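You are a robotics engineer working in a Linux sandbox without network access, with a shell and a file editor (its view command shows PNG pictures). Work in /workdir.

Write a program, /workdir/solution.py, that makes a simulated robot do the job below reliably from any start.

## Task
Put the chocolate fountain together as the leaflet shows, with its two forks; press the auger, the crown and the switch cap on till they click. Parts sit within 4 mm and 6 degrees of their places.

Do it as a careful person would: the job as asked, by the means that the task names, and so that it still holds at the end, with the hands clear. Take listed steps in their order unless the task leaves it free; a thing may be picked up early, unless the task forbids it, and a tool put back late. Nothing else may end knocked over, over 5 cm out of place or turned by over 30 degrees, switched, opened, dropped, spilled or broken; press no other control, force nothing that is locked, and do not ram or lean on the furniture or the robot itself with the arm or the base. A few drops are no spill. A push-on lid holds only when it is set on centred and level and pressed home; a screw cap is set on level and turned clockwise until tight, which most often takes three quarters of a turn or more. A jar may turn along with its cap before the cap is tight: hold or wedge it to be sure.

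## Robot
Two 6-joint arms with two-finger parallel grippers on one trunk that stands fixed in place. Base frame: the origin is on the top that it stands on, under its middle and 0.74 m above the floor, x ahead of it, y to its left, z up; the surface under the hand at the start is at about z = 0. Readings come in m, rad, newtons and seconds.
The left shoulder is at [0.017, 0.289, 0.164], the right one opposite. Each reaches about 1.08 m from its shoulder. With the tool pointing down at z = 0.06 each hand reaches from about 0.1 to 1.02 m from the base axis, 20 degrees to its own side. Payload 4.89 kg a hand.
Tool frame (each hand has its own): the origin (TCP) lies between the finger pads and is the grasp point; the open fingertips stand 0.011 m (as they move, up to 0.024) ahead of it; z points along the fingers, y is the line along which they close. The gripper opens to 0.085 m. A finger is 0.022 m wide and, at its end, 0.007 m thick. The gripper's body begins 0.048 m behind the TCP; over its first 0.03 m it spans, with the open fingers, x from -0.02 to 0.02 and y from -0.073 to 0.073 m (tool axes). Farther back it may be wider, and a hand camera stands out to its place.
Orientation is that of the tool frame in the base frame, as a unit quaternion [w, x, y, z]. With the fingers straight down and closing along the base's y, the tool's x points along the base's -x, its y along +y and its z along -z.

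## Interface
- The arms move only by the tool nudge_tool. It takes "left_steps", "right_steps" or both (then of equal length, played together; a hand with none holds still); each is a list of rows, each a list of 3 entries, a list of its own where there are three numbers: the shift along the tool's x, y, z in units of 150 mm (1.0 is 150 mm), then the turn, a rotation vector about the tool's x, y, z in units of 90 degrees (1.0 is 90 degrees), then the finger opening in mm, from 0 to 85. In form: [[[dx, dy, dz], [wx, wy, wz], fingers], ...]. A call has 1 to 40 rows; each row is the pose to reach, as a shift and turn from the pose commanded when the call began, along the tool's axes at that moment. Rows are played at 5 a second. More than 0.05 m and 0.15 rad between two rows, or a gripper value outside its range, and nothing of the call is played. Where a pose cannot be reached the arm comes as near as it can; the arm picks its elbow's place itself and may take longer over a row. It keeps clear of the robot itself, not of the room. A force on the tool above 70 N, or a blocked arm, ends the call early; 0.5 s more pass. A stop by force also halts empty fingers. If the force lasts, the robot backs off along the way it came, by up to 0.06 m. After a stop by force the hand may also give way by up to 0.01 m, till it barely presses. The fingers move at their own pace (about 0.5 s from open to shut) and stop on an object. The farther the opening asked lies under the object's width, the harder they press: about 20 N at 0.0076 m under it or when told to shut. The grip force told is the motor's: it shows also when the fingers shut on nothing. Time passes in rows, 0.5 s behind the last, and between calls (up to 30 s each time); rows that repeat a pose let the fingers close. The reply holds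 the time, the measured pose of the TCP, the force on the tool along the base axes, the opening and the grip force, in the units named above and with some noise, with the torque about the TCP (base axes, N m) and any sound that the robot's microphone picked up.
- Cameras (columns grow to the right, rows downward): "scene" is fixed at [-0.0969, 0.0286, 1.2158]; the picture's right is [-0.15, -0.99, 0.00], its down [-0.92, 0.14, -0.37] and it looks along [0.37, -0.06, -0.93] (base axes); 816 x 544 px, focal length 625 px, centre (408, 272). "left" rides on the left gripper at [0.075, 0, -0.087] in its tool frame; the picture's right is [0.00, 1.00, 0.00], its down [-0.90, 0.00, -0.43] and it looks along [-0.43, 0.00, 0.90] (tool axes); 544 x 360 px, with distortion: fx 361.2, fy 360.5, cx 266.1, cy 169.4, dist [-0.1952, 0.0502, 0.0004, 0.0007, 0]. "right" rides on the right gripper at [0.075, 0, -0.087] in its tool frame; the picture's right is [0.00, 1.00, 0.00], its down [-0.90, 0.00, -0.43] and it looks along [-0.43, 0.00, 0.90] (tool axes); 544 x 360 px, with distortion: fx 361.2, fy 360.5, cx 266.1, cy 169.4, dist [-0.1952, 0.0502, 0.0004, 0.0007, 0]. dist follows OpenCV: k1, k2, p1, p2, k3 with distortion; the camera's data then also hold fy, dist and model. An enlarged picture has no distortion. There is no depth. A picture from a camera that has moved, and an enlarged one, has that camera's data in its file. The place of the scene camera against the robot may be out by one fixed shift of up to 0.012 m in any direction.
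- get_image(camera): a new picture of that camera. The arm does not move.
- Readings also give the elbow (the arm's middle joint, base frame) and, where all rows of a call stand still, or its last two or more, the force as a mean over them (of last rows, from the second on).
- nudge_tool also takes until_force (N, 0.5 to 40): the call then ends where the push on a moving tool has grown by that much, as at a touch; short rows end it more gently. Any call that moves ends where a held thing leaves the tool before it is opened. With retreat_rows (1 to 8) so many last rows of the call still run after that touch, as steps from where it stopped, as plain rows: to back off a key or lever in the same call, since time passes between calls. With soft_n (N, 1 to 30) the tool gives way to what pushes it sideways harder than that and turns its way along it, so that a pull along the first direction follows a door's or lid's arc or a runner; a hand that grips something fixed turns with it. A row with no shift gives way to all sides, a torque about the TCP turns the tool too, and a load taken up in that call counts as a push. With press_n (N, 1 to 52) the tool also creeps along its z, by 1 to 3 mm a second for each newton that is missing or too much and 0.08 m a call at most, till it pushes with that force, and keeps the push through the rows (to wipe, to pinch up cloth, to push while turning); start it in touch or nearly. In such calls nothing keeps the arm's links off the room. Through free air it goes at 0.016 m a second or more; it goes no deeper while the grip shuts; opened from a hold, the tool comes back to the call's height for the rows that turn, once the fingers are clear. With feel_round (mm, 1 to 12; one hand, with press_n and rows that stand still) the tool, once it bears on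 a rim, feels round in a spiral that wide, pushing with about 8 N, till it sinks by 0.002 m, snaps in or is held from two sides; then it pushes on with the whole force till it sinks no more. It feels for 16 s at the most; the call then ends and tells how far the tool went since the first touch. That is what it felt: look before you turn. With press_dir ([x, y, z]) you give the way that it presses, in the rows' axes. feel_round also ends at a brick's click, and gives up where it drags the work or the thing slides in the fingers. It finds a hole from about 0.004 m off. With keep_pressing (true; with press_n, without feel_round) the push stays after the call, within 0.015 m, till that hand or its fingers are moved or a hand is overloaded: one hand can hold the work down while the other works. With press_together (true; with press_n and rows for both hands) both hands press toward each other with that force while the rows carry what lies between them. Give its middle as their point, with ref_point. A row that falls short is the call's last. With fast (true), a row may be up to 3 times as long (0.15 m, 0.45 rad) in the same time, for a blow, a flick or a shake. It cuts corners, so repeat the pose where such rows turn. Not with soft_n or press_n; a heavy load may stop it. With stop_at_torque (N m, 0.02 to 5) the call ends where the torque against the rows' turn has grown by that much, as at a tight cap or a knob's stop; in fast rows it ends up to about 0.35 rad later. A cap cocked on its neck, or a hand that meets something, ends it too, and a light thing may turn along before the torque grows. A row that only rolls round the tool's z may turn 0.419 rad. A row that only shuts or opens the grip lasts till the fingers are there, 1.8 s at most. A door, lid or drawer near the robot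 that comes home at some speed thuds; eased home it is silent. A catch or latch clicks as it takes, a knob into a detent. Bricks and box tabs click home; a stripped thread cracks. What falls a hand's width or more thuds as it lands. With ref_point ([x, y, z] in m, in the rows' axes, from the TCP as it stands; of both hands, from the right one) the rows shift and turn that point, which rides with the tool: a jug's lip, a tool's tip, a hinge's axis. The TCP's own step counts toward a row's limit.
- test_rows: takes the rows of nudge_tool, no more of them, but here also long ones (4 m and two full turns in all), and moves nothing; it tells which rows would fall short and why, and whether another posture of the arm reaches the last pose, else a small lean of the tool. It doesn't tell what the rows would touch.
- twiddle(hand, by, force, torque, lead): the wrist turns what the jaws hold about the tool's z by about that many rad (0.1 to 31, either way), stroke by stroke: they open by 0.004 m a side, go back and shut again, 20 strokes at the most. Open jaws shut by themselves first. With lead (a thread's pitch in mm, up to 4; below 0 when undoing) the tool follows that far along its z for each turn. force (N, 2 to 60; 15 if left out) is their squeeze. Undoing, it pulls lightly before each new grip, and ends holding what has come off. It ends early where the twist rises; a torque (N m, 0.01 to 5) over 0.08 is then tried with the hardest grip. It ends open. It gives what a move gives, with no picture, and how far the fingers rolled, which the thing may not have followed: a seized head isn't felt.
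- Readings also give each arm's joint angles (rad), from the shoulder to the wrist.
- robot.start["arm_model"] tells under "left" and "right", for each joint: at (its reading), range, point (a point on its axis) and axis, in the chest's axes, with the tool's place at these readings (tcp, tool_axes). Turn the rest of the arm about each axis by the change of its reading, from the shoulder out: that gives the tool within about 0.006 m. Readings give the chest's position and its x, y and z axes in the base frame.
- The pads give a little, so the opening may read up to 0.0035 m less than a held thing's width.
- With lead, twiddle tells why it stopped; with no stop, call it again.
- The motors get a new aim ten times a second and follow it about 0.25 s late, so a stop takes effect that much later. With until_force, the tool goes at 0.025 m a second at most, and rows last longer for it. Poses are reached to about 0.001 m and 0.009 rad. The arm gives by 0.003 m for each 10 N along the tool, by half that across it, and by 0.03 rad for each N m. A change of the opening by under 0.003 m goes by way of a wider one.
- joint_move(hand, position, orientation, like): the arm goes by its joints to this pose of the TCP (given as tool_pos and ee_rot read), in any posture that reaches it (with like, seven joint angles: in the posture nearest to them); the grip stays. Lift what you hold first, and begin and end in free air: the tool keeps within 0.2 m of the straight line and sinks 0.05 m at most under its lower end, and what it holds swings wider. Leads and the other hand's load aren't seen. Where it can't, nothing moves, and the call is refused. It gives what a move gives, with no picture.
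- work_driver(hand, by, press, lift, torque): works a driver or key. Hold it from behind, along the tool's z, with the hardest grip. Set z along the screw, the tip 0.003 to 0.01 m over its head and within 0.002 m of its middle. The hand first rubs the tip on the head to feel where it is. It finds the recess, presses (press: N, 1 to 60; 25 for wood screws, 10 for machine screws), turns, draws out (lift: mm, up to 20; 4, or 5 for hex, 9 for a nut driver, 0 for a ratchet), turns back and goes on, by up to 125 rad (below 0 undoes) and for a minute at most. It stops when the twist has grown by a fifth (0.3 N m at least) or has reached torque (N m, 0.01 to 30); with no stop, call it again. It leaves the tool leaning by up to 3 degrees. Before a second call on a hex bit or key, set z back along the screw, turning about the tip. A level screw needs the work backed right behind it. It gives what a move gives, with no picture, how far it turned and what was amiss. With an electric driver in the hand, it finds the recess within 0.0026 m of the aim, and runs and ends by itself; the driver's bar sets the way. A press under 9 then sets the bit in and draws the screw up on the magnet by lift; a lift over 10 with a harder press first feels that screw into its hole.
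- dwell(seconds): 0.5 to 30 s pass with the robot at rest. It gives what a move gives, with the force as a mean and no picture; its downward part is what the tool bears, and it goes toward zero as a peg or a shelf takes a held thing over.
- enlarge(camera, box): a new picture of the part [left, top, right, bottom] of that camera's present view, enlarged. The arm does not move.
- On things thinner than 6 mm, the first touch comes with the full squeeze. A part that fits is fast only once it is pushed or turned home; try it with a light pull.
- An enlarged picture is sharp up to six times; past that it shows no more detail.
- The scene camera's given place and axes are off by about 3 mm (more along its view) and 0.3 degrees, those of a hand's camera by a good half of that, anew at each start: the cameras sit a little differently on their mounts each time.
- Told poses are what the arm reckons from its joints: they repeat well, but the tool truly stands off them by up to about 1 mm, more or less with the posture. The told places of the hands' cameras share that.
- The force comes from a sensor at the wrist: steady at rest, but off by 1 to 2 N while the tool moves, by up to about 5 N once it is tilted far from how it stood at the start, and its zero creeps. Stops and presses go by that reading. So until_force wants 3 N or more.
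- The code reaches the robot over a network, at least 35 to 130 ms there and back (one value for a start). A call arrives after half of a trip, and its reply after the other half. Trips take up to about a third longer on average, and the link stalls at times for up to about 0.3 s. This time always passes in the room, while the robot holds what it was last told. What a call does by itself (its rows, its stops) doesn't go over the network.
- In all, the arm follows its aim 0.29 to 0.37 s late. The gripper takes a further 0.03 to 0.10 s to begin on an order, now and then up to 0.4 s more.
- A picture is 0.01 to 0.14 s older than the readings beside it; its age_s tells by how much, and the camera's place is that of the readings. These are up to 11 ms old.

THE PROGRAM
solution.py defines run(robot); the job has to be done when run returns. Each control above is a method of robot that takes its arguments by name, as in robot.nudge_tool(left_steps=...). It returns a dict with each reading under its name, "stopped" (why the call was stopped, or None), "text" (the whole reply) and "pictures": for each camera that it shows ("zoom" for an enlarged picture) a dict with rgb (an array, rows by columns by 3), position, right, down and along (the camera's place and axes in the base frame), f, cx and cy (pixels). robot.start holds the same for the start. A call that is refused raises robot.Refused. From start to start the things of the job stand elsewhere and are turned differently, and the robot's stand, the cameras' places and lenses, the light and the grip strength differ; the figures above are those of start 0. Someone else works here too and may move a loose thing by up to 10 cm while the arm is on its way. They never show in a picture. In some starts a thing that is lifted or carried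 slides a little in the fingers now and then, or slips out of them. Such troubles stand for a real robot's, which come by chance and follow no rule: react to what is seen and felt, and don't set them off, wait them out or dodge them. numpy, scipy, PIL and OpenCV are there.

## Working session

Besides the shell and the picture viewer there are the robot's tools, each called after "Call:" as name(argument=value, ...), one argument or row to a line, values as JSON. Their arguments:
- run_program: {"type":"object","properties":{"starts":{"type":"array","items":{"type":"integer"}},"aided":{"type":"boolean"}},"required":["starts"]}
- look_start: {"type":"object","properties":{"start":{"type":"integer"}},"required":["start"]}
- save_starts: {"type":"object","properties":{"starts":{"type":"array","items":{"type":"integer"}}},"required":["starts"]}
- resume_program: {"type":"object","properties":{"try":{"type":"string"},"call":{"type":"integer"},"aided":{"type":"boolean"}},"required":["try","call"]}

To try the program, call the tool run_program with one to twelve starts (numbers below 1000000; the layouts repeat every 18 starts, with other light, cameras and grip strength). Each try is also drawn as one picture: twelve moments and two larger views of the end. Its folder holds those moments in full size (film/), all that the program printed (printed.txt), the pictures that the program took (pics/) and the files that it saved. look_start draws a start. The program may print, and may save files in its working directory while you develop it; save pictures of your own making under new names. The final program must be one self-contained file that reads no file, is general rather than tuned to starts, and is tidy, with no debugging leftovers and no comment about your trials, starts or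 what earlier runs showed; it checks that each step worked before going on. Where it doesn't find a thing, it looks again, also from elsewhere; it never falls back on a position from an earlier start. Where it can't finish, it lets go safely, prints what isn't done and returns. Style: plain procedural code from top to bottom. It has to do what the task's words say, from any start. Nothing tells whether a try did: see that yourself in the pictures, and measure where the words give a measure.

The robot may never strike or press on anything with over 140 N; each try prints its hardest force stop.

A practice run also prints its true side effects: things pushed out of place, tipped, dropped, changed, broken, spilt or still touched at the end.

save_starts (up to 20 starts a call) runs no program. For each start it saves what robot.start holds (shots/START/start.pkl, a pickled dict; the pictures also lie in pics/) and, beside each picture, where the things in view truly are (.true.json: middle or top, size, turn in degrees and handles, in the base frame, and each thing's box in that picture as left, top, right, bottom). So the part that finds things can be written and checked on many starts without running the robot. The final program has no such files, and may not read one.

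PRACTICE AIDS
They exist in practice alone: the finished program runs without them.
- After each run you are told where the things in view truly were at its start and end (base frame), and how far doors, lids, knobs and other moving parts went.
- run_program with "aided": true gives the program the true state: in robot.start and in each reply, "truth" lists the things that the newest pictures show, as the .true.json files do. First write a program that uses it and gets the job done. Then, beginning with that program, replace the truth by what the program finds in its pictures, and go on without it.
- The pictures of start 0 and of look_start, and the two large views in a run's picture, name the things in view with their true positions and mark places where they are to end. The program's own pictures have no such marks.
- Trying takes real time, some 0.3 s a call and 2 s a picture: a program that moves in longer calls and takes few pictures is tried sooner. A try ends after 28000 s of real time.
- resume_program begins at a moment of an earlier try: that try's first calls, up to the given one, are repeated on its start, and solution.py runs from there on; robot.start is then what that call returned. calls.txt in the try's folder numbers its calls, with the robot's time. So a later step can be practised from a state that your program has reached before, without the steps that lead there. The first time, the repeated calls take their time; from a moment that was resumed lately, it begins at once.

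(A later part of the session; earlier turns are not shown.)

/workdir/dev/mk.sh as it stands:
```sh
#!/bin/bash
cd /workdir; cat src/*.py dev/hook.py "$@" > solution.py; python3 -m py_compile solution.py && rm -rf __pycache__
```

```bash
cd /workdir && cat src/50_find.py src/60_look.py
```

```text
# ---------------------------------------------------------------------------
# Finding things
# ---------------------------------------------------------------------------

# The parts in the order of search, with the rating from which an upright one is believed.
SURE = {"basin": 0.5, "large tier": 0.55, "middle tier": 0.55, "small tier": 0.55, "green fork": 0.3,
        "yellow fork": 0.3, "auger": 0.36, "tower": 0.36, "crown": 0.52, "cap": 0.45}
LEADS = {}      # name: rated poses where it may be


def axes_at(lean, count):
    bearings = np.arange(count) * 2 * np.pi / count
    lean = np.radians(lean)
    return np.c_[np.sin(lean) * np.cos(bearings), np.sin(lean) * np.sin(bearings), np.full(count, np.cos(lean))]


@lru_cache(None)
def steady_leans(name):
    """The leans at which a part rests on level ground, in degrees."""
    corners = PROFILES[PIECES[name][0][0]][:, :2] / MM
    hull = cv2.convexHull(np.float32(np.r_[corners, corners * [-1, 1]]))[:, 0]
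    sides = np.roll(hull, -1, 0) - hull
    side = max((side for side in sides if side[1] > 5), key=np.linalg.norm)
    return 0, round(np.degrees(np.arctan2(side[1], side[0]))), 180


def resting_ways(name):
    """The ways in which a part may stand or lie, as (lean in degrees, bearings to try), the upright ones first."""
    lying = steady_leans(name)[1]
    if height(name) > 0.1:
        return [(0, 1)], [(lying, 32)] + [(180, 1)] * (name == "tower")
    if radius(name) > 0.03:
        return [(0, 1), (13, 6)], [(30, 10), (lying, 10), (160, 6), (180, 1)]
    return [(0, 1)], [(30, 8), (55, 10), (lying, 14), (118, 12), (150, 8), (180, 1)]


def past_edge(points):
    """How far points are outside the board's edge; negative over the board."""
    return (abs((points - WORLD["board"][0]) @ WORLD["board"][1])[..., :2] - BOARD_HALF).max(-1)


def likelihood(name, pose):
    """A weight on a pose's rating: things mostly stand upright, and lean oddly only at the board's edge."""
    odd = np.abs(lean_of(pose) - np.array(steady_leans(name))).min() > 8
    at_edge = abs(past_edge(middle(name, pose))) < half_size(name) + 0.01
    return 1.0 if lean_of(pose) < 8 else 0.93 if not odd else 0.85 if at_edge else 0.75


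def resting_height(name, lean):
    """How high a part's middle is over what it rests on."""
    r, z = PROFILES[PIECES[name][0][0]][:, :2].T
    return np.max(r * np.sin(np.radians(lean)) - (z - height(name) / 2) * np.cos(np.radians(lean)))


def resting_poses(name, spots, axis):
    """Poses of a part with this axis that rests on the table or the board, its middle over the spots."""
    level = BOARD_TOP * (past_edge(spots) < 0) + resting_height(name, degrees_between(axis, UP))
    return (spots * [1, 1, 0] + level[:, None] * UP - axis * height(name) / 2,
            np.broadcast_to(frame_along(axis), (len(spots), 3, 3)))


def rested(name, pose):
    """The pose at the steady lean that it nearly has, and on the table or the board if it nearly touches."""
    axis, centre = pose[1][:, 2], middle(name, pose)
    for lean in steady_leans(name):
        levels = resting_height(name, lean) + np.array([0, BOARD_TOP])
        level = levels[np.argmin(abs(centre[2] - levels))]
        if abs(degrees_between(axis, UP) - lean) < (3 if height(name) > 0.1 else 6) and abs(centre[2] - level) < 0.006:
            if "fork" not in name:
                axis = unit(axis * [1, 1, 0]) * np.sin(np.radians(lean)) + np.cos(np.radians(lean)) * UP
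            return centre * [1, 1, 0] + level * UP - axis * height(name) / 2, frame_along(axis)
    sunk = gap_to({ground: WORLD[ground] for ground in ("table", "board")}, placed(part_balls(name), pose))[0]
    return pose[0] - np.clip(sunk + MM, -0.004, 0) * UP, pose[1]


def coloured(name, points, views, size):
    """Whether the pictures show the part's colour within some size of these points."""
    votes, looks = np.zeros((2, len(points)))
    for view in views:
        columns, rows, depths = project(view, points)
        seen = in_sight(view, columns, rows, depths)
        if seen.any():
            span = 1 + 2 * int(min(size * view["f"] / np.median(depths[seen]), 60))
            spread = cv2.dilate(cv2.blur(colour_map(view, COLOURS[name]), (3, 3)), np.ones((span, span), np.uint8))
            votes, looks = votes + seen * sample(spread, columns, rows), looks + seen
    return votes > 0.55 * looks + 0.01


def wood_round(name, points, views):
    """Whether the pictures show bare wood all round a part with its middle at these points, from 0 to 1."""
    ring = np.float32(points[:, None] + axes_at(90, 12) * (half_size(name) + 0.022))
    votes, looks = np.full((2, len(points)), 0.5)
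    for view in views:
        columns, rows, depths = project(view, ring)
        seen = in_sight(view, columns, rows, depths)
        votes, looks = votes + (seen * sample(colour_map(view, "wood"), columns, rows)).sum(1), looks + seen.sum(1)
    return np.minimum(votes / looks / 0.85, 1) ** 2


def best_apart(name, poses, ratings, count, per_place):
    """The best few poses that differ from one another, with no more than some at any one place."""
    chosen, centres = [], pivot_of(name, poses)
    for k in np.argsort(-ratings):
        apart = np.linalg.norm(centres[chosen] - centres[k], axis=1)
        turned = np.abs(poses[1][chosen] - poses[1][k]).max((1, 2))
        if np.all((apart > 0.012) | (turned > 0.5)) and np.sum(apart < 0.04) < per_place:
            chosen.append(k)
        if len(chosen) == count:
            break
    return [picked(poses, k) for k in chosen]


def candidates(name, spots, ways, views):
    """Rated poses of a part whose middle is over one of the spots, the best first."""
    others = world_without(name, "table", "board", holder_of(name))
    tries, weights = [], []
    for lean, count in ways:
        centres = middle(name, resting_poses(name, spots, axes_at(lean, 1)[0]))
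        centres = centres[coloured(name, centres, views, 0.5 * radius(name))]
        for other, pose in others.items():
            centres = centres[distance_to(other, pose, centres) > 0.004]
        on_wood = wood_round(name, centres, views)
        centres, on_wood = centres[on_wood > 0.5], on_wood[on_wood > 0.5]
        for axis in axes_at(lean, count):
            tries.append(resting_poses(name, centres, axis))
            weights.append(on_wood)
    poses, weights = joined(*tries), np.concatenate(weights)
    if len(weights) > 5000:
        better = np.argsort(-weights * rate(name, poses, views, 3 * MM, every=3))[:5000]
        poses, weights = picked(poses, better), weights[better]
    found = []
    for pose in best_apart(name, poses, weights * rate(name, poses, views, 3 * MM), 3 + 2 * len(ways), 1 + len(ways)):
        level = abs(pose[1][2, 2]) > 0.999
        freedom = slack([3 * MM, 3 * MM, 1.5 * MM]) if level else slack(3 * MM, 3 if height(name) > 0.1 else 8, 4)
        pose, rating = climb(name, pose, views, freedom, [3 * MM, 1.5 * MM, 1 * MM])
        if gap_to(others, placed(part_balls(name), pose))[0] > -0.006:
            found.append((rating * likelihood(name, pose) * wood_round(name, middle(name, pose)[None], views)[0], pose))
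    return sorted(found, key=lambda entry: -entry[0])


def find_flat(name, spots, yaws, views):
    """Finds a thing that can only be shifted and turned on the level."""
    poses = np.repeat(spots, len(yaws), 0), np.tile(yawed(yaws), (len(spots), 1, 1))
    tries = best_apart(name, poses, rate(name, poses, views, 6 * MM, every=2), 4, 4)
    return max((climb(name, pose, views, slack([5 * MM, 5 * MM, 0], spin=1.5), [3 * MM, 1.5 * MM]) for pose in tries),
               key=lambda entry: entry[1])


def find_board(views):
    """The board is the oblong of redder wood under the base."""
    spots = near_spots(WORLD["base"][0], 0.05, 0.002)
    axes = WORLD["base"][1]
    edges = straight_outline("board")
    points, outward = edges[:, :3] @ axes.T, np.cross(UP, edges[:, 3:6]) @ axes.T
    steps, looks = np.zeros((2, len(spots)))
    for view in views:
        hue = np.where(colour_map(view, "wood") > 0.5, view["log"] @ np.float32([-0.7, 1, -0.3]), np.nan)
        for span in (0.003, 0.007):
            inner, outer = (project(view, np.float32(spots[:, None] + points + way * outward)) for way in (-span, span))
            step = sample(hue, *outer[:2]) - sample(hue, *inner[:2])
            seen = in_sight(view, *inner) & in_sight(view, *outer) & np.isfinite(step)
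            steps, looks = steps + np.where(seen, np.clip(step, -0.05, 0.05), 0).sum(1), looks + seen.sum(1)
    return spots[np.argmax(steps / (looks + 1))], axes


def find_room(views):
    """Finds the base, the leaflet, the two walls and the board."""
    spots = grid(np.arange(0.1, 0.6, 0.006), np.arange(-0.35, 0.35, 0.006), BOARD_TOP)
    spots = spots[coloured("motor", spots + 0.058 * UP, views, 0.02)]
    if not len(spots):
        return False
    hub = find_flat("motor", spots, np.zeros(1), views)[0][0]
    WORLD["base"], rating = find_flat("base", hub[None], np.arange(0, 360, 2.0), views)
    spots = grid(np.arange(0.1, 0.35, 0.008), np.arange(-0.25, 0.25, 0.016)) + hub * [1, 1, 0]
    WORLD["leaflet"] = find_flat("leaflet", spots, np.arange(-8, 9, 2.0), views)[0]
    views = unexplained(views, {name: WORLD[name] for name in ("base", "leaflet")})
    for name, spots in (("back wall", grid(WORLD["leaflet"][0][0] + np.arange(0.16, 0.35, 0.004), hub[1:2])),
                        ("side wall", grid(hub[:1], np.arange(0.48, 0.85, 0.004)))):
        WORLD[name] = find_flat(name, spots, np.arange(-4, 5, 2.0), views)[0]
    WORLD["board"] = find_board(views)
    return rating > 0.2


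def search(name, views, ways, spots=None):
    """Rated poses of a part in what the known things leave of the pictures."""
    spots = grid(np.arange(-0.1, 0.8, 0.005), np.arange(-0.7, 0.72, 0.005)) if spots is None else spots
    return candidates(name, spots, ways, unexplained(views, world_without(name, holder_of(name))))


def note(name, pose):
    """Records where a part rests; a fork that stands does so in its holder."""
    WORLD[name] = rested(name, pose)
    if "fork" in name and lean_of(pose) < 8 and distance_to("base", WORLD["base"], pose[0]) > 0.012:
        WORLD[holder_of(name)] = middle(name, pose) * [1, 1, 0] + BOARD_TOP * UP, EYE


def find_parts(names, views):
    """Finds the parts that stand upright, then those that don't."""
    for name in names:
        WORLD.pop(name, None)
    for name in names:
        LEADS[name] = search(name, views, resting_ways(name)[0])
        if LEADS[name] and LEADS[name][0][0] > SURE[name]:
            note(name, LEADS[name][0][1])
    for name in names:
        if name not in WORLD:
            LEADS[name] = search(name, views, sum(resting_ways(name), []))
            if LEADS[name]:
                note(name, LEADS[name][0][1])


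# ---------------------------------------------------------------------------
# Looking
# ---------------------------------------------------------------------------

LENS = {}       # hand: its camera's focal lengths, centre and distortion
CALIBRATED = []

# Where the left camera stands, what it looks at and its heading; the right one mirrors that.
SURVEY = [((0.36, 0.08, 0.54), (0.50, 0.08, 0), 0), ((0.36, 0.34, 0.54), (0.50, 0.42, 0), 0),
          ((0.30, 0.28, 0.54), (0.22, 0.36, 0), -20), ((0.24, 0.08, 0.54), (0.14, 0.12, 0), -30)]


def aimed(eyes, target, headings):
    """Tool poses that point the hand's camera at a target."""
    along = unit(target - eyes)
    right = unit(np.cross(yawed(headings)[..., 0], along))
    axes = np.stack([right, np.cross(along, right), along], -1) @ CAMERA_AXES
    return eyes - axes @ CAMERA_AT, axes


def whole_view(robot, hand):
    return view_from(hand, robot.get_image(camera=hand)["pictures"][hand])


def extent(name, pose):
    """Points that span a thing."""
    return pose[0] + np.concatenate([part_balls(piece)[:, :3] + offset for piece, offset in PIECES[name]]) @ pose[1].T


def close_up(robot, hand, points, margin):
    """An enlarged picture of some points and a margin round them."""
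    place, axes = tool_now(hand)
    columns, rows, depths = project(dict(LENS[hand], hand=hand, position=place - BIAS[hand] + axes @ CAMERA_AT,
                                         axes=CAMERA_AXES @ axes.T), points)
    pixels, size = np.c_[columns, rows], np.array([544, 360])
    low, high = np.clip(pixels.min(0), 0, size), np.clip(pixels.max(0), 0, size)
    half = np.clip((high - low) / 2 + margin * LENS[hand]["f"] / np.median(depths), [45, 30], size / 2)
    centre = np.clip((low + high) / 2, half, size - half)
    frame = np.r_[centre - half, centre + half].round().astype(int).tolist()
    return view_from(hand, robot.enlarge(camera=hand, box=frame)["pictures"]["zoom"])


def effort(hand, joints):
    """How far the arm has to turn to get to these joint angles."""
    return np.abs(joints - joints_now(hand)) @ [1.0, 1.0, 1.0, 0.6, 0.6, 0.35]


def viewpoints(hand, target, size, distance, things):
    """Joint angles that give the camera a clear view of a point, and the directions from there to the camera."""
    directions = np.concatenate([axes_at(lean, count) for lean, count in ((0, 1), (12, 6), (24, 12), (36, 12))])
    ring = target + axes_at(80, 6) * size
    directions = directions[[unobstructed(ring, target + distance * way, things).mean() > 0.8 for way in directions]]
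    headings = np.tile(np.arange(0, 360, 30), len(directions))
    directions = np.repeat(directions, 12, 0)
    joints = solve_joints(hand, aimed(target + distance * directions, target, headings))
    solved = np.isfinite(joints).all(1)
    joints, directions = joints[solved], directions[solved]
    if not len(joints):
        return joints, directions
    links = np.concatenate([arm_balls(hand, joints),
                            np.repeat(arm_balls(OTHER[hand], joints_now(OTHER[hand]))[:, :6], len(joints), 0)], 1)
    along = np.clip(np.sum((links[..., :3] - target) * directions[:, None], -1), 0, distance - 0.08)
    aside = np.linalg.norm(links[..., :3] - target - along[..., None] * directions[:, None], axis=-1) - links[..., 3]
    good = ((aside - size * (1 - along / distance)).min(1) > 0) & (arm_gap(hand, joints) > 0.03)
    good &= gap_to(WORLD, placed(hand_balls(WIDE_OPEN), tool_poses(hand, joints))) > 0.03
    return joints[good], directions[good]


def stations(robot, hands, name, count, distance, rolling=0.0):
    """Takes a camera to several places round a thing and gives its hand at each; the second hand stands in."""
    target = middle(name, WORLD[name])
    things = world_without(name, "table", "board", holder_of(name), *(MOUNTED if name == "base" else []))
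    for hand in hands:
        options = [viewpoints(hand, target, radius(name), reach, things) for reach in (distance, distance + 0.07)]
        joints, directions = (np.concatenate(column) for column in zip(*options))
        if count == 0 or not len(joints):
            continue
        park(robot, OTHER[hand])
        ASKED[hand] = WIDE_OPEN
        merits = -0.5 * (np.arange(len(joints)) >= len(options[0][0])) - abs(degrees_between(directions, UP) - 24) / 40
        places, axes = tool_poses(hand, joints)
        merits -= 40 * np.maximum(OVER_ALL + 0.01 - places[:, 2], 0)
        sideways = axes[..., 1]
        for _ in range(count + 4):
            best = np.argmax(merits - 0.5 * effort(hand, joints))
            if count > 0 and merits[best] > -50 and travel(robot, hand, joints[best]):
                merits += np.minimum(degrees_between(directions, directions[best]), 40) / 12
                merits += rolling * np.minimum(degrees_between(sideways, sideways[best]), 100) / 100
                count -= 1
                yield hand
            merits[np.abs(joints - joints[best]).max(1) < 0.3] = -99


def park(robot, hand):
    """Folds an arm out of the way, unless it is already."""
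    places = parking_places(hand)
    if effort(hand, places).min() > 0.1:
        any(travel(robot, hand, place) for place in places[:4])


def survey(robot, shift=NOWHERE):
    """Pictures of the whole table, from both hands."""
    views = []
    for hand in SIDE:
        if hand not in HELD:
            mirror = np.array([1, -SIDE[hand], 1])
            set_fingers(robot, hand, WIDE_OPEN)
            for eye, target, heading in SURVEY:
                joints = solve_joints(hand, aimed((eye + shift) * mirror, target * mirror, heading * mirror[1]))[0]
                if np.isfinite(joints).all():
                    travel(robot, hand, joints)
                views.append(whole_view(robot, hand))
            park(robot, hand)
    return views


def fit_mount(hand, views):
    """Fits a camera's mount to its views of the base; gives the base's pose and the fit's quality."""
    base, freedom = WORLD["base"], slack([4 * MM, 4 * MM, 1 * MM], spin=1)
    gains, misses = [], []
    for view in views:
        seen = climb("base", base, [view], slack(4 * MM, spin=0.7), [3 * MM, 1.5 * MM, 0.7 * MM])[0]
        seen, quality = fit("base", seen, [view], slack(1.5 * MM, spin=0.4))
        points = np.repeat([SWITCH_AT + 0.013 * UP, 0.07 * UP, -SWITCH_AT + 0.06 * UP], 2, 0)
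        points, moved = base[0] + points @ base[1].T, seen[0] + points @ seen[1].T
        normals = unit(np.cross(np.tile(view["axes"][:2], (3, 1)), points - camera(view)[0]))
        weight = quality ** 2 / (0.2 * MM)
        gains.append(weight * np.c_[np.c_[normals, np.cross(points - base[0], normals)] @ freedom,
                                    mount_gains(view, points, normals)])
        misses.append(weight * np.sum((moved - points) * normals, 1))
    gains, misses = np.concatenate(gains), np.concatenate(misses)
    solution = np.linalg.solve(gains.T @ gains + np.eye(12), gains.T @ misses)
    MOUNT[hand] = solution[6:] * MOUNT_SLACK
    return fit("base", nudged(base, freedom @ solution[:6], base[0]), views, freedom, base[0], mount_of=hand)


def calibrate(robot, hand):
    """Measures the camera's mount, and makes this arm agree with the other on where the base is."""
    views = [close_up(robot, hand, extent("base", WORLD["base"]), 0.01)
             for _ in stations(robot, [hand], "base", 5, 0.26, rolling=2.5)]
    base, quality = fit_mount(hand, views) if len(views) > 2 else (None, 0.0)
    if quality < 0.3:
        MOUNT[hand] = np.zeros(6)
        return
    if not CALIBRATED:
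        WORLD["base"] = base[0] * [1, 1, 0] + BOARD_TOP * UP, base[1]
    BIAS[hand] = WORLD["base"][0] - base[0]
    CALIBRATED.append(hand)


def refine(name, pose, views, shift):
    """The best fit near a pose, with its rating and the share of its outline that lies on edges."""
    lean = 2.5 if height(name) > 0.1 else 7
    for freedom in (slack(shift, lean, 0, pose[1]), slack(1.5 * MM, lean / 2, 0, pose[1])):
        pose = climb(name, pose, views, freedom, [2 * MM, 1 * MM, 0.5 * MM])[0]
    pose, quality = fit(name, pose, views, slack(1.5 * MM, lean / 2, 0, pose[1]))
    return (pose[0], frame_along(pose[1][:, 2])), rate(name, picked(pose, None), views, 0.7 * MM)[0], quality


def flipped(name, pose):
    """The pose end for end, tipped so that the part rests as it would."""
    axis = pose[1][:, 2] * [-1, -1, 1]
    return middle(name, pose) - axis * height(name) / 2, frame_along(axis)


def identify(name, views):
    """The pose that explains close pictures of a part best, with its rating and quality."""
    def worth(entry):
        return (entry[1] + entry[2]) * likelihood(name, entry[0])

    found = search(name, views, sum(resting_ways(name), []), near_spots(middle(name, WORLD[name]), 0.018, 0.003))
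    fits = [refine(name, pose, views, 2.5 * MM) for pose in [WORLD[name]] + [pose for _, pose in found[:4]]]
    best = max(fits, key=worth)
    if lean_of(best[0]) > 60:
        best = max(best, refine(name, flipped(name, best[0]), views, 4 * MM), key=worth)
    return best


def examine(robot, hands, name):
    """Looks closely where a part is thought to be, twice as long if it doesn't stand; tells whether it is there."""
    places, views = stations(robot, hands, name, 4, 0.26), []
    for _ in range(2):
        views += [close_up(robot, hand, extent(name, WORLD[name]), 0.018) for hand in islice(places, 2)]
        if not views:
            return False
        pose, rating, quality = identify(name, views)
        if rating < 0.5 * SURE[name] or quality < 0.3:
            return False
        note(name, pose)
        if lean_of(pose) < 20:
            break
    return True


def look_round(robot, hands, name):
    """Looks for a part in the wider neighbourhood of where it was."""
    spots = near_spots(middle(name, WORLD[name]), 0.2, 0.005)
    views = [whole_view(robot, hand) for hand in stations(robot, hands, name, 3, 0.38)]
    LEADS[name] = search(name, views, sum(resting_ways(name), []), spots) if views else []


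def loose_parts():
    return [name for name in SURE if name not in MOUNTED and name not in dict(HELD.values())]


def move_base(pose):
    """Records a new pose of the base, with all that is mounted on it."""
    change = compose(pose, invert(WORLD["base"]))
    WORLD.update({name: compose(change, WORLD[name]) for name in ["base"] + MOUNTED})


def find_base_again(robot):
    """Measures where the base is now."""
    views = [whole_view(robot, hand) for hand in stations(robot, SIDE, "base", 3, 0.38)]
    old = WORLD["base"]
    yaws = np.degrees(np.arctan2(old[1][1, 0], old[1][0, 0])) + np.arange(-30, 31, 3.0)
    if views:
        move_base(find_flat("base", near_spots(old[0], 0.11, 0.005) + BOARD_TOP * UP, yaws, views)[0])
        new, quality = fit("base", WORLD["base"], views, slack([2 * MM, 2 * MM, 0], spin=0.5))
        move_base(new if quality > 0.25 else old)
```

```bash
cd /workdir && cat src/90_work.py; cat dev/hook.py dev/drop.py dev/sum.py
```

```text
# ---------------------------------------------------------------------------
# Taking, carrying and letting go
# ---------------------------------------------------------------------------

SQUEEZE = 0.012     # how far under a part's width the fingers are asked to shut
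TOUCH = 4           # newtons


def held_pose(hand):
    return compose(tool_now(hand), HELD[hand][1])


def tool_for(hand, goal):
    """The tool's pose that brings the held part to a goal by the least turn."""
    axes = held_pose(hand)[1]
    spin = goal[1] @ frame_along(axes[:, 2] @ goal[1]).T @ goal[1].T
    return compose((goal[0], spin @ axes), invert(HELD[hand][1]))


def holding(hand):
    return NOW[hand + "_opening"] > ASKED[hand] + 0.004 and NOW[hand + "_grasp_force"] > 4


def rise_clear(robot, hand):
    """Goes straight up till the hand and its load are clear of things, but not up against the robot itself."""
    here, rises = tool_now(hand), np.arange(0.03, 0.2, 0.01)
    joints = solve_joints(hand, (here[0] + rises[:, None] * UP, np.broadcast_to(here[1], (len(rises), 3, 3))))
    joints = joints[np.logical_and.accumulate(np.isfinite(joints).all(1))]
    if len(joints):
        load = HELD.get(hand)
        own = np.minimum(arm_gap(hand, joints, load), gap_between_arms(hand, joints, joints_now(OTHER[hand]), load))
        allowed = np.logical_and.accumulate(own >= min(own[0], 0.025))
        merits = np.minimum(free_gap(hand, joints), TRAVEL_GAP) - 0.01 * rises[:len(joints)]
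        slide(robot, hand, lifted(here, rises[np.argmax(merits[allowed])]), 0.008)


def come_over(robot, hand, tool, rise):
    """Travels to a place from where the hand can go straight down to a pose."""
    over = lifted(tool, rise)
    joints = solve_joints(hand, over)[0]
    return np.isfinite(joints).all() and travel(robot, hand, joints, then=line(over, tool, 0.02))


def bear_down(robot, hand, goal, force):
    """Goes down to somewhat below a pose, or till it bears with a force; gives the height left over the pose."""
    slide(robot, hand, lifted(goal, -0.006 - 0.0003 * force), 0.002, until_force=force)
    return tool_now(hand)[0][2] - goal[0][2]


def check_grip(hand, view, standing=False):
    """Measures how the part sits in the fingers, where it may have sunk or swung unless it still stands.

    The further a fit lies from what was known, the better it has to be."""
    name, tool, pose = HELD[hand][0], tool_now(hand), held_pose(hand)
    pinch = pose[0] + pose[1][:, 2] * ((tool[0] + 0.014 * tool[1][:, 2] - pose[0]) @ pose[1][:, 2])
    starts = [(pose, 0.0)]
    for shift, swing in ((3 * MM, 5), (9 * MM, 18))[:1 if standing else 2]:
        wide = slack([shift, 0.3 * MM, shift], [0.3, swing], 0, tool[1])
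        starts.append((climb(name, pose, [view], wide, [shift / 2, shift / 3, MM, 0.5 * MM], pinch)[0], 0.12))
    for sink, swing in [] if standing else product(np.arange(-6, 13, 3) * MM, np.radians(np.linspace(-7.5, 7.5, 7))):
        doubt = 0.03 + 3 * abs(sink) + 0.35 * abs(swing)
        starts.append((nudged(pose, np.r_[-sink * UP, swing * tool[1][:, 1]], pinch), doubt))
    near = slack([MM, MM, 0.1 * MM] if standing else [0.5 * MM, 0.5 * MM, 1.5 * MM]) + slack(0, [0.5, 0.7], 0, tool[1])
    fits = [(*fit(name, start, [view], near, pinch), doubt) for start, doubt in starts]
    pose, quality, _ = max(fits, key=lambda entry: entry[1] - entry[2])
    if max(entry[1] for entry in fits) > 0.27:
        HELD[hand] = name, compose(invert(tool), pose)
        return True
    return quality == 0


def take(robot, plan):
    """Comes down on a part and grips it, provided that it still is where it was seen."""
    name, hand, width = plan["name"], plan["hand"], plan["width"]
    tool = compose(WORLD[name], plan["tool"])
    SHUNNED.append(tool)
    rise = max(extent(name, WORLD[name])[:, 2].max() + 0.045 - tool[0][2], 0.05)
    ASKED[hand] = width + SPARE
    if not (come_over(robot, hand, tool, rise) or come_over(robot, hand, tool, 0.045)):
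        NO_WAY[hand].append(tool[0])
        return False
    view = close_up(robot, hand, extent(name, WORLD[name]), 0.012)
    pose, quality = fit(name, WORLD[name], [view], slack([MM, MM, 0]))
    if 0 < quality < 0.27:
        return False
    WORLD[name], tool = pose, compose(pose, plan["tool"])
    slide(robot, hand, lifted(tool, tool_now(hand)[0][2] - tool[0][2]))
    if not slide(robot, hand, tool, 0.005, until_force=6):
        set_fingers(robot, hand, width - SQUEEZE)
    if holding(hand) and abs(NOW[hand + "_opening"] - width + MM) < 0.004:
        place, axes = compose(invert(tool_now(hand)), WORLD.pop(name))
        HELD[hand] = name, (place * [1, 0, 1], frame_along(unit(axes[:, 2] * [1, 0, 1])))
        if check_grip(hand, close_up(robot, hand, extent(name, held_pose(hand)), 0.008), standing=True):
            SHUNNED.pop()
            rise_clear(robot, hand)
            return True
        WORLD[name] = pose
        del HELD[hand]
    set_fingers(robot, hand, max(width, NOW[hand + "_opening"] - 0.004) + SPARE)
    rise_clear(robot, hand)
    return False


def carry(robot, hand, goal, rise):
    """Brings the held part over a goal, turned to where the hand has room."""
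    name, grip = HELD[hand]
    puts = round_about(compose(tool_for(hand, goal), grip), invert(grip))
    merits = ease([hand], puts, NOW[hand + "_opening"] + MM, WORLD, rise)[0]
    merits -= 0.3 * np.nan_to_num(effort(hand, solve_joints(hand, lifted(puts, rise))))
    merits[0] += turning_cost(name)
    for best in np.argsort(-merits)[:5]:
        if np.isfinite(merits[best]) and holding(hand) and come_over(robot, hand, picked(puts, best), rise):
            return holding(hand)
    return False


def let_go(robot, hand):
    name, pose = HELD[hand][0], held_pose(hand)
    del HELD[hand]
    note(name, pose)
    LEADS[name] = [(1.0, WORLD[name])]
    opening = NOW[hand + "_opening"] + 0.002
    if lean_of(pose) > 45:
        # The fingers first give only a little, and fence a lying part in till it has stopped rolling.
        set_fingers(robot, hand, opening + 0.002)
        NOW.update(robot.dwell(seconds=3))
    set_fingers(robot, hand, opening + SPARE)
    rise_clear(robot, hand)


def set_down(robot, hand, goal):
    """Leaves the held part at rest at a free place."""
    name = HELD[hand][0]
    if not carry(robot, hand, goal, 0.04):
        return False
    check_grip(hand, close_up(robot, hand, extent(name, held_pose(hand)), 0.008))
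    tool = tool_for(hand, goal)
    settle(robot, hand, lifted(tool, 0.025))
    bear_down(robot, hand, lifted(tool, -0.008), TOUCH)
    if not holding(hand):
        return False
    let_go(robot, hand)
    return True


def empty_hand(robot, hand):
    """Sets down what a hand still holds, or notes where to look for what has slipped out of it."""
    name, centre = HELD[hand][0], middle(HELD[hand][0], held_pose(hand))
    for spot in free_spots(name, centre, WORLD):
        for goal in resting_goals(name, spot):
            if holding(hand) and set_down(robot, hand, goal):
                return
    centre = middle(name, held_pose(hand))
    if holding(hand):
        bear_down(robot, hand, lifted(tool_now(hand), -centre[2]), TOUCH)
        let_go(robot, hand)
        return
    del HELD[hand]
    set_fingers(robot, hand, ASKED[hand] + SQUEEZE)
    WORLD[name] = picked(resting_poses(name, centre[None], UP), 0)
    LEADS[name] = [(1.0, seat_of(name))] * bool(np.linalg.norm((centre - seat_of(name)[0])[:2]) < 0.02)
    rise_clear(robot, hand)


# ---------------------------------------------------------------------------
# Putting the parts on
# ---------------------------------------------------------------------------

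CAUGHT = 0.0045     # a part that bears higher than this over its seat has caught on a rim
POKES = np.concatenate([axes_at(90, count) * ring * MM for ring, count in ((0, 1), (1.0, 6), (2.0, 10), (3.1, 14))])
SURVEY_SHIFTS = np.array([[0, 0, 0], [0.05, 0.06, -0.03], [-0.04, -0.05, -0.03]])


def clicked():
    return any("snap" in sound or "click" in sound for sound in HEARD)


def seat_seen(name, view):
    """A part's seat, going by where a picture shows what it goes onto."""
    onto, target = STEPS[name][0], target_of(name)
    searched = climb(onto, target, [view], slack([4 * MM, 4 * MM, 0]), [2 * MM, MM, 0.5 * MM])[0]
    fits = [fit(onto, start, [view], slack([0.8 * MM, 0.8 * MM, 0.6 * MM])) for start in (target, searched)]
    found, quality = fits[1] if fits[1][1] > fits[0][1] + 0.06 else fits[0]
    return seat_of(name)[0] + (found[0] - target[0]) * [1, 1, 0] * (quality > 0.27), EYE


def felt(robot, hand):
    """The level part of the force on the resting tool."""
    NOW.update(robot.dwell(seconds=0.5))
    return np.array(NOW[hand + "_force"]) * [1, 1, 0]


def poke_round(robot, hand, goal, aim, left, free):
    """Tries places round an aim where the held part has caught, first those that it is pushed toward.

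    Keeps near the goal.  Gives the first aim at which the part sinks further, and the height that is left there."""
    push = unit(felt(robot, hand) - free)
    for offset in POKES[np.argsort(np.linalg.norm(POKES, axis=1) - 0.45 * POKES @ push)]:
        poke = aim[0] + offset, aim[1]
        if np.linalg.norm(poke[0] - goal[0]) > 0.004:
            continue
        if offset.any():
            slide(robot, hand, lifted(tool_now(hand), 0.003))
            slide(robot, hand, lifted(poke, left + 0.003), until_force=TOUCH)
        reached = bear_down(robot, hand, poke, TOUCH)
        if reached < left - 0.003 or clicked() or not holding(hand):
            return poke, reached
    return None, left


def insert(robot, hand, seat):
    """Lowers the held part onto its seat, and pushes it till it clicks if it is one that does."""
    name, goal = HELD[hand][0], tool_for(hand, seat)
    settle(robot, hand, lifted(goal, hover_rise(name) - 0.008))
    HEARD.clear()
    free = felt(robot, hand)
    aim, left = goal, bear_down(robot, hand, goal, TOUCH + 2 * (name == "tower"))
    while aim and left > CAUGHT and holding(hand) and not clicked():
        aim, left = poke_round(robot, hand, goal, aim, left, free)
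    down = abs(left) <= CAUGHT and holding(hand)
    for force in (10, 20):
        if down and name in CLICKING and not clicked():
            bear_down(robot, hand, aim, force)
    return down or clicked()


def mount(robot, hand):
    """Lines the held part up with its seat and puts it on; follows the base where that has been pushed a little."""
    name = HELD[hand][0]
    for _ in range(6):
        if not carry(robot, hand, seat_of(name), hover_rise(name)):
            return False
        view = close_up(robot, hand, np.r_[extent(name, held_pose(hand)), extent(name, seat_of(name))], 0.008)
        if not check_grip(hand, view):
            return False
        seat, pose = seat_seen(name, view), held_pose(hand)
        drift = seat[0] - seat_of(name)[0]
        if np.linalg.norm(drift) > 0.0025:
            move_base((WORLD["base"][0] + drift, WORLD["base"][1]))
        if np.linalg.norm(pose[0] - lifted(seat, hover_rise(name))[0]) < 0.005 and lean_of(pose) < 2.5:
            if insert(robot, hand, seat):
                return True
            slide(robot, hand, lifted(tool_now(hand), seat[0][2] + hover_rise(name) - held_pose(hand)[0][2]), 0.005)
    return False


def on_seat(name, pose):
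    off = middle(name, pose) - middle(name, seat_of(name))
    return np.linalg.norm(off[:2]) < 0.005 and abs(off[2]) < 0.0035 and lean_of(pose) < 5


def seen_seated(robot, hand, name):
    """Whether a picture shows a part on its seat, where it was let go; a fork may lean a little in its sleeve."""
    pose = WORLD[name][0] * [1, 1, 0] + seat_of(name)[0] * UP, EYE
    view = close_up(robot, hand, extent(name, pose), 0.01)
    if "fork" in name:
        pose = climb(name, pose, [view], slack([MM, MM, 0], 2), [2 * MM, MM, 0.5 * MM], pose[0])[0]
    pose, quality = fit(name, pose, [view], slack([0.8 * MM, 0.8 * MM, 0.5 * MM], 1))
    return quality > (0.55 if "fork" in name else 0.27) and on_seat(name, pose)


def press_home(robot, name):
    """Presses a part that sits on its seat down with the fingertips."""
    opening = 0.04 if name == "crown" else 0.0
    tools = round_about(WORLD[name], ((height(name) + tip_reach(opening)) * UP, TOOL_DOWN))
    merits = ease(SIDE, lifted(tools, 0.006), opening, WORLD, 0.03)
    for best in np.argsort(-merits.ravel())[:5]:
        hand, tool = list(SIDE)[best // len(SPINS)], picked(tools, best % len(SPINS))
        ASKED[hand] = opening
        if np.isfinite(merits.flat[best]) and come_over(robot, hand, tool, 0.03):
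            left = bear_down(robot, hand, tool, 30)
            rise_clear(robot, hand)
            return left < CAUGHT
    return False


def hands_for(name):
    """Both hands, first the one that is likely to take a part."""
    plan = straight_plan(name, world_without(name))
    hand = plan["hand"] if np.isfinite(plan["merit"]) else "left" if WORLD[name][0][1] > 0 else "right"
    return hand, OTHER[hand]


def follow_leads(robot, name):
    """Looks closely at the likeliest places of a part till it is found."""
    tried = []
    for _, pose in LEADS[name]:
        if len(tried) < 3 and all(np.linalg.norm(middle(name, pose) - centre) > 0.02 for centre in tried):
            tried.append(middle(name, pose))
            note(name, pose)
            if examine(robot, hands_for(name), name):
                LEADS[name] = [(1.0, WORLD[name])]
                return True
    return False


def locate(robot, name):
    """Finds a part at close range, searching ever wider if it isn't where it was seen."""
    last = WORLD.get(name)
    if follow_leads(robot, name):
        return True
    if last:
        WORLD[name] = last
        look_round(robot, hands_for(name), name)
        if follow_leads(robot, name):
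            return True
    for shift in SURVEY_SHIFTS:
        find_parts(loose_parts(), survey(robot, shift))
        if follow_leads(robot, name):
            return True
    return False


def look_again(robot, name):
    """Surveys the other loose parts anew, in case one of them has come to stand in the way."""
    find_parts([other for other in loose_parts() if other != name], survey(robot, SURVEY_SHIFTS[RANDOM.integers(3)]))


def put_on(robot, name):
    """Does one step of the leaflet, and tries again where something goes wrong."""
    for attempt in range(18):
        if attempt % 3 == 2:
            look_again(robot, name)
        if not locate(robot, name):
            return False
        if on_seat(name, WORLD[name]) and (name not in CLICKING or press_home(robot, name)):
            return True
        plan = next_plan(name)
        if plan and plan["name"] != name:
            plan = locate(robot, plan["name"]) and name in WORLD and next_plan(name)
        if plan and take(robot, plan):
            hand = plan["hand"]
            if plan["goal"]:
                set_down(robot, hand, plan["goal"])
            elif mount(robot, hand):
                fast = name not in CLICKING or clicked()
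                let_go(robot, hand)
                if seen_seated(robot, hand, name) and fast:
                    return True
            if hand in HELD:
                empty_hand(robot, hand)
                find_base_again(robot)
    return False


def look_at_room(robot):
    """Finds the base, what stands round it and the parts, and calibrates both cameras on the base."""
    for shift in SURVEY_SHIFTS:
        views = survey(robot, shift)
        for hand in SIDE:
            learn_wood(hand, views)
        if find_room(views):
            find_parts(list(SURE), views)
            for hand in SIDE:
                calibrate(robot, hand)
            find_parts(list(SURE), views)
            return True
    return False


def run(robot):
    NOW.update(robot.start)
    for hand in SIDE:
        ARM_FOOT[hand] = np.array(robot.start["arm_model"][hand]["point"][0]) + robot.start["chest position"] * UP
        LENS[hand] = {key: robot.start["pictures"][hand][key] for key in ("f", "fy", "cx", "cy", "dist")}
        ASKED[hand] = WIDE_OPEN
    WORLD.update({"table": (NOWHERE, EYE), "mast": (NOWHERE, EYE), "back wall": (0.69 * EYE[0], EYE),
                  "side wall": (0.54 * EYE[1], EYE)})
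    if look_at_room(robot):
        for name in STEPS:
            if not put_on(robot, name):
                break
            WORLD[name] = seat_of(name)
            MOUNTED.append(name)
    for hand in SIDE:
        park(robot, hand)
    missing = [name for name in STEPS if name not in MOUNTED]
    print("Not put on: " + ", ".join(missing) if missing else "The fountain is put together.")


# ===== development tracing (not part of the final program) =====
import time as _time, pickle as _pickle, re as _re, traceback as _tb
np.set_printoptions(precision=1, suppress=True, linewidth=220)
_N = [0]; _D = [0]; _CALLS = [0]
_F = open('log.txt', 'w')
def _log(*a): print('%4d %4.0f' % (_CALLS[0], NOW.get('time_s', 0)) + ' ' * _D[0], *a, flush=True, file=_F)
def _p(pose): return '%s t%.1f' % ((np.array(pose[0]) * 1000).round(1), degrees_between(pose[1][:, 2], UP))
def _slim(v): return {k: v[k] for k in v if k not in ('cache', 'log', 'blocked')} | {'blocked': v['blocked'].astype(np.float16)}
def _state():
    return dict(WORLD=dict(WORLD), HELD=dict(HELD), NOW={k: v for k, v in NOW.items() if k != 'pictures'}, ASKED=dict(ASKED), BIAS={k: v.copy() for k, v in BIAS.items()},
                MOUNT={k: v.copy() for k, v in MOUNT.items()}, WOOD=dict(WOOD), ARM_FOOT=dict(ARM_FOOT), LENS=dict(LENS))
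_state0 = _state
def _state(): return dict(_state0(), LEADS=dict(LEADS), MOUNTED=list(MOUNTED), SHUNNED=list(SHUNNED), NO_WAY={k: list(v) for k, v in NO_WAY.items()})
_VIEWS = []
def _dump(tag, **data):
    _N[0] += 1
    with open('d%03d_%s.pkl' % (_N[0], tag.replace(' ', '_')), 'wb') as f: _pickle.dump(dict(state=data.pop('state', None) or _state(), **data), f)
    return _N[0]
def _wrap(fname, show, dump=False):
    inner = globals()[fname]
    def outer(*a, **k):
        n0 = len(_VIEWS); t = _time.process_time(); before = _state() if dump else None
        _D[0] += 1
        try: r = inner(*a, **k)
        finally: _D[0] -= 1
        try:
            text = show(r, *a, **k)
            if text is not None:
                tag = ''
                if dump:
                    names = [x for x in a if isinstance(x, str)]
                    tag = '#%d' % _dump(fname + '_' + '_'.join(names), before=before, views=[_slim(v) for v in (_VIEWS[n0:] or [x for x in a if isinstance(x, dict) and 'rgb' in x])], args=names)
                dt = _time.process_time() - t
                _log(fname, tag, text, '(%.0fs)' % dt if dt > 3 else '')
        except Exception: _tb.print_exc()
        return r
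    globals()[fname] = outer
_view_from = view_from
def view_from(hand, picture):
    v = _view_from(hand, picture); _VIEWS.append(_slim(v)); return v
_Q = []
_fit = fit
def fit(name, pose, *a, **k):
    r = _fit(name, pose, *a, **k); _Q.append('%s q%.2f d%s' % (name, r[1], ((r[0][0] - pose[0]) * 1000).round(1))); return r
def _qs(n):
    return ' | '.join(_Q[-n:])
def _grip(hand):
    p, A = HELD[hand][1]; return 'grip %s ty%.1f tx%.1f' % ((p * 1000).round(1), np.degrees(np.arctan2(A[0, 2], -A[2, 2])), np.degrees(np.arcsin(A[1, 2])))
_R = []
_refine = refine
def refine(*a):
    r = _refine(*a); _R.append('r%.2f q%.2f t%.0f' % (r[1], r[2], degrees_between(r[0][1][:, 2], UP))); return r
def _rs():
    s = ', '.join(_R); _R.clear(); return s
_wrap('survey', lambda r, *a, **k: '', True)
_wrap('find_parts', lambda r, names, *a: '; '.join('%s %s t%.0f %.2f' % (n, (middle(n, WORLD[n]) * 1000).round().astype(int).tolist(), lean_of(WORLD[n]), LEADS[n][0][0]) for n in names if n in WORLD))
_wrap('calibrate', lambda r, robot, hand: '%s mount %s bias %s base %s %s' % (hand, MOUNT[hand] * 1000, BIAS[hand] * 1000, _p(WORLD['base']), _qs(1)), True)
_wrap('examine', lambda r, robot, hands, name: '%s %s %s mid %s: %s' % (hands[0], name, r, _p((middle(name, WORLD[name]), WORLD[name][1])), _rs()), True)
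_wrap('look_round', lambda r, robot, hands, name: '%s %s' % (name, ['%.2f %s' % (a, _p((middle(name, p), p[1]))) for a, p in LEADS[name][:4]]), True)
_wrap('find_base_again', lambda r, robot: '%s %s' % (_p(WORLD['base']), _qs(1)), True)
def _tilt(plan): A = plan['tool'][1]; return np.degrees(np.arctan2(A[2, 0], -A[2, 2]))
_wrap('next_plan', lambda r, name: '%s: %s' % (name, r and '%s %s %.1f tilt %.0f goal %s' % (r['name'], r['hand'], r['merit'], _tilt(r), r['goal'] and _p(r['goal']))), True)
_wrap('take', lambda r, robot, plan: '%s %s open %.1f/%.1f F%.0f %s' % (plan['name'], r, NOW[plan['hand'] + '_opening'] * 1000, plan['width'] * 1000, NOW[plan['hand'] + '_grasp_force'], _qs(3)), True)
_wrap('check_grip', lambda r, hand, view, standing=False: '%s %s %s' % (r, _grip(hand), _qs(2) if standing else ' | '.join(_Q[-52:-49]) + ' best ' + max(_Q[-49:], key=lambda s: s.split(' q')[1])), True)
_wrap('carry', lambda r, *a: None if r else 'FAILED', True)
_wrap('travel', lambda r, robot, hand, *a, **k: None if r else 'FAILED %s %s' % (hand, NOW['stopped']))
_wrap('seat_seen', lambda r, name, view: 'seat %s off %s %s' % (_p(r), ((r[0] - seat_of(name)[0]) * 1000).round(1), _qs(2)), True)
_wrap('bear_down', lambda r, robot, hand, goal, force: '%dN left %.1f at %s F %s %s %s' % (force, r * 1000, ((tool_now(hand)[0] - goal[0]) * 1000).round(1)[:2], np.array(NOW[hand + '_force']), 'stop' if NOW['stopped'] else 'NOSTOP', HEARD))
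_wrap('felt', lambda r, robot, hand: None)
_wrap('poke_round', lambda r, robot, hand, goal, aim, left, free: 'from %.1f to %.1f by %s free %s' % (left * 1000, r[1] * 1000, r[0] and ((r[0][0] - goal[0]) * 1000).round(1), free))
_wrap('insert', lambda r, robot, hand, seat: '%s off %s' % (r, ((held_pose(hand)[0] - seat[0]) * 1000).round(1) if hand in HELD else None))
_wrap('set_down', lambda r, robot, hand, goal: '%s %s' % (r, _p(goal)))
_wrap('empty_hand', lambda r, robot, hand: 'EMPTY %s' % hand)
_wrap('press_home', lambda r, robot, name: 'PRESS %s %s' % (name, r))
_wrap('seen_seated', lambda r, robot, hand, name: '%s %s %s' % (name, r, _qs(1)), True)
_wrap('put_on', lambda r, robot, name: '===== %s %s' % (name, r))
_KEYS = _re.compile(r'^(time_s|left|right|chest)')
class _Robot:
    def __init__(self, robot): self._r = robot; self.start = robot.start; self.Refused = robot.Refused
    def __getattr__(self, name):
        def call(**k):
            try: r = getattr(self._r, name)(**k)
            except self._r.Refused as e:
                _log('REFUSED', name, e); raise
            _CALLS[0] += 1
            if name == 'test_rows' and 'fall short' in r['text']: _log('test_rows', r['text'][:200].replace('\n', ' '))
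            if name in ('nudge_tool', 'dwell'):
                extra = ' / '.join(l for l in r['text'].split('\n') if l.strip() and not _KEYS.match(l))
                opts = {a: b for a, b in k.items() if 'steps' not in a and a != 'press_dir'}
                if (extra or r['stopped']) and not (k.get('until_force') in (4, 10, 20) and 'changed by as much' in extra and 'thud' not in extra):
                    h = 'left' if 'left_steps' in k else 'right'
                    _log('>', opts, (np.array(r[h + '_tool_pos']) * 1000).round(1), 'F', np.array(r[h + '_force']), 'o%.1f' % (r[h + '_opening'] * 1000), extra[:330])
            return r
        return call
_run = run
def run(robot):
    try: _run(_Robot(robot))
    except Exception:
        _log(_tb.format_exc()); raise
    _log('cpu %.0f s' % _time.process_time())

# ===== development: lets parts go on purpose, to practise the recovery =====
_DROPS = ['auger', 'green fork', 'yellow fork', 'tower', 'crown', 'cap', 'small tier']
_carry0 = carry
def carry(robot, hand, goal, rise):
    name = HELD[hand][0]
    if name in _DROPS:
        _DROPS.remove(name)
        rng = np.random.default_rng(int(NOW['time_s'] * 10))
        here = tool_now(hand); way = unit((goal[0] - held_pose(hand)[0]) * [1, 1, 0])
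        end = here[0] + way * 0.06 + UP * rng.uniform(0.0, 0.03), here[1]
        q = solve_joints(hand, line(here, end, 0.02))
        if not (np.isfinite(q).all() and free_gap(hand, q).min() > 0.004): end = lifted(here, 0.02)
        rows = rows_to(hand, line(here, end, 0.02 if name not in ('auger', 'tower') else 0.03))
        for r in rows: r[2] = min(NOW[hand + '_opening'] * 1000 + 10, 85)
        _log('INJECTED DROP', name, _p(held_pose(hand)))
        nudge(robot, hand, rows + [rows[-1]] * 2); slide(robot, hand, lifted(tool_now(hand), 0.02)); set_fingers(robot, hand, ASKED[hand])
    return _carry0(robot, hand, goal, rise)
import sys,glob,re
# prints only the irregular lines of logs
for run in sys.argv[1:]:
  for f in sorted(glob.glob(f'/workdir/runs/{run}*/log.txt')):
    print('---',f.split('/')[-2]); L=open(f).read().split('\n'); pokes=0
    for l in L:
        w=l.split()
        if len(w)<3: 
            if l.strip(): print(l[:200])
            continue
        k=w[2]; show=False
        if k=='bear_down':
            left=float(w[5]); show=left>3 or left<-2.5 or 'NOSTOP' in l or w[3] in('20N','30N') or 'thud' in l
            if show and w[3]=='4N' and left>4.5:
                pokes+=1; show=pokes<=3 or pokes%10==0
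        elif k=='insert':
            show=pokes>0 or 'False' in l; l+=' pokes %d'%pokes; pokes=0
        elif k=='next_plan': show='goal None' not in l or float(re.search(r'(left|right) (-?[\d.]+)',l).group(2))<-0.3
        elif k=='examine': show='False' in l or float(re.search(r'\] t([\d.]+)',l).group(1))>20
        elif k=='check_grip':
            q=[float(x) for x in re.findall(r' q([\d.]+)',l)]; show='False' in l or max(q)<0.38 or q[0]<max(q)-0.1
        elif k=='seat_seen':
            q=[float(x) for x in re.findall(r' q([\d.]+)',l)]; o=[float(x) for x in re.search(r'off \[(.*?)\]',l).group(1).split()]; show=max(q)<0.33 or max(map(abs,o))>2.2
        elif k=='seen_seated': show='False' in l or float(re.search(r' q([\d.]+)',l).group(1))<0.36
        elif k in('take','put_on'): show='False' in l
        elif k=='calibrate': show=float(re.search(r' q([\d.]+)',l).group(1))<0.45
        elif k=='survey': show=int(w[0])>40
        elif k=='find_parts': show=int(w[0])>70 and 0
        else: show=True
        if show: print(l[:210])
```

```bash
cd /workdir && dev/mk.sh && cp -r src dev/src_020
```

```text
(no output)
```

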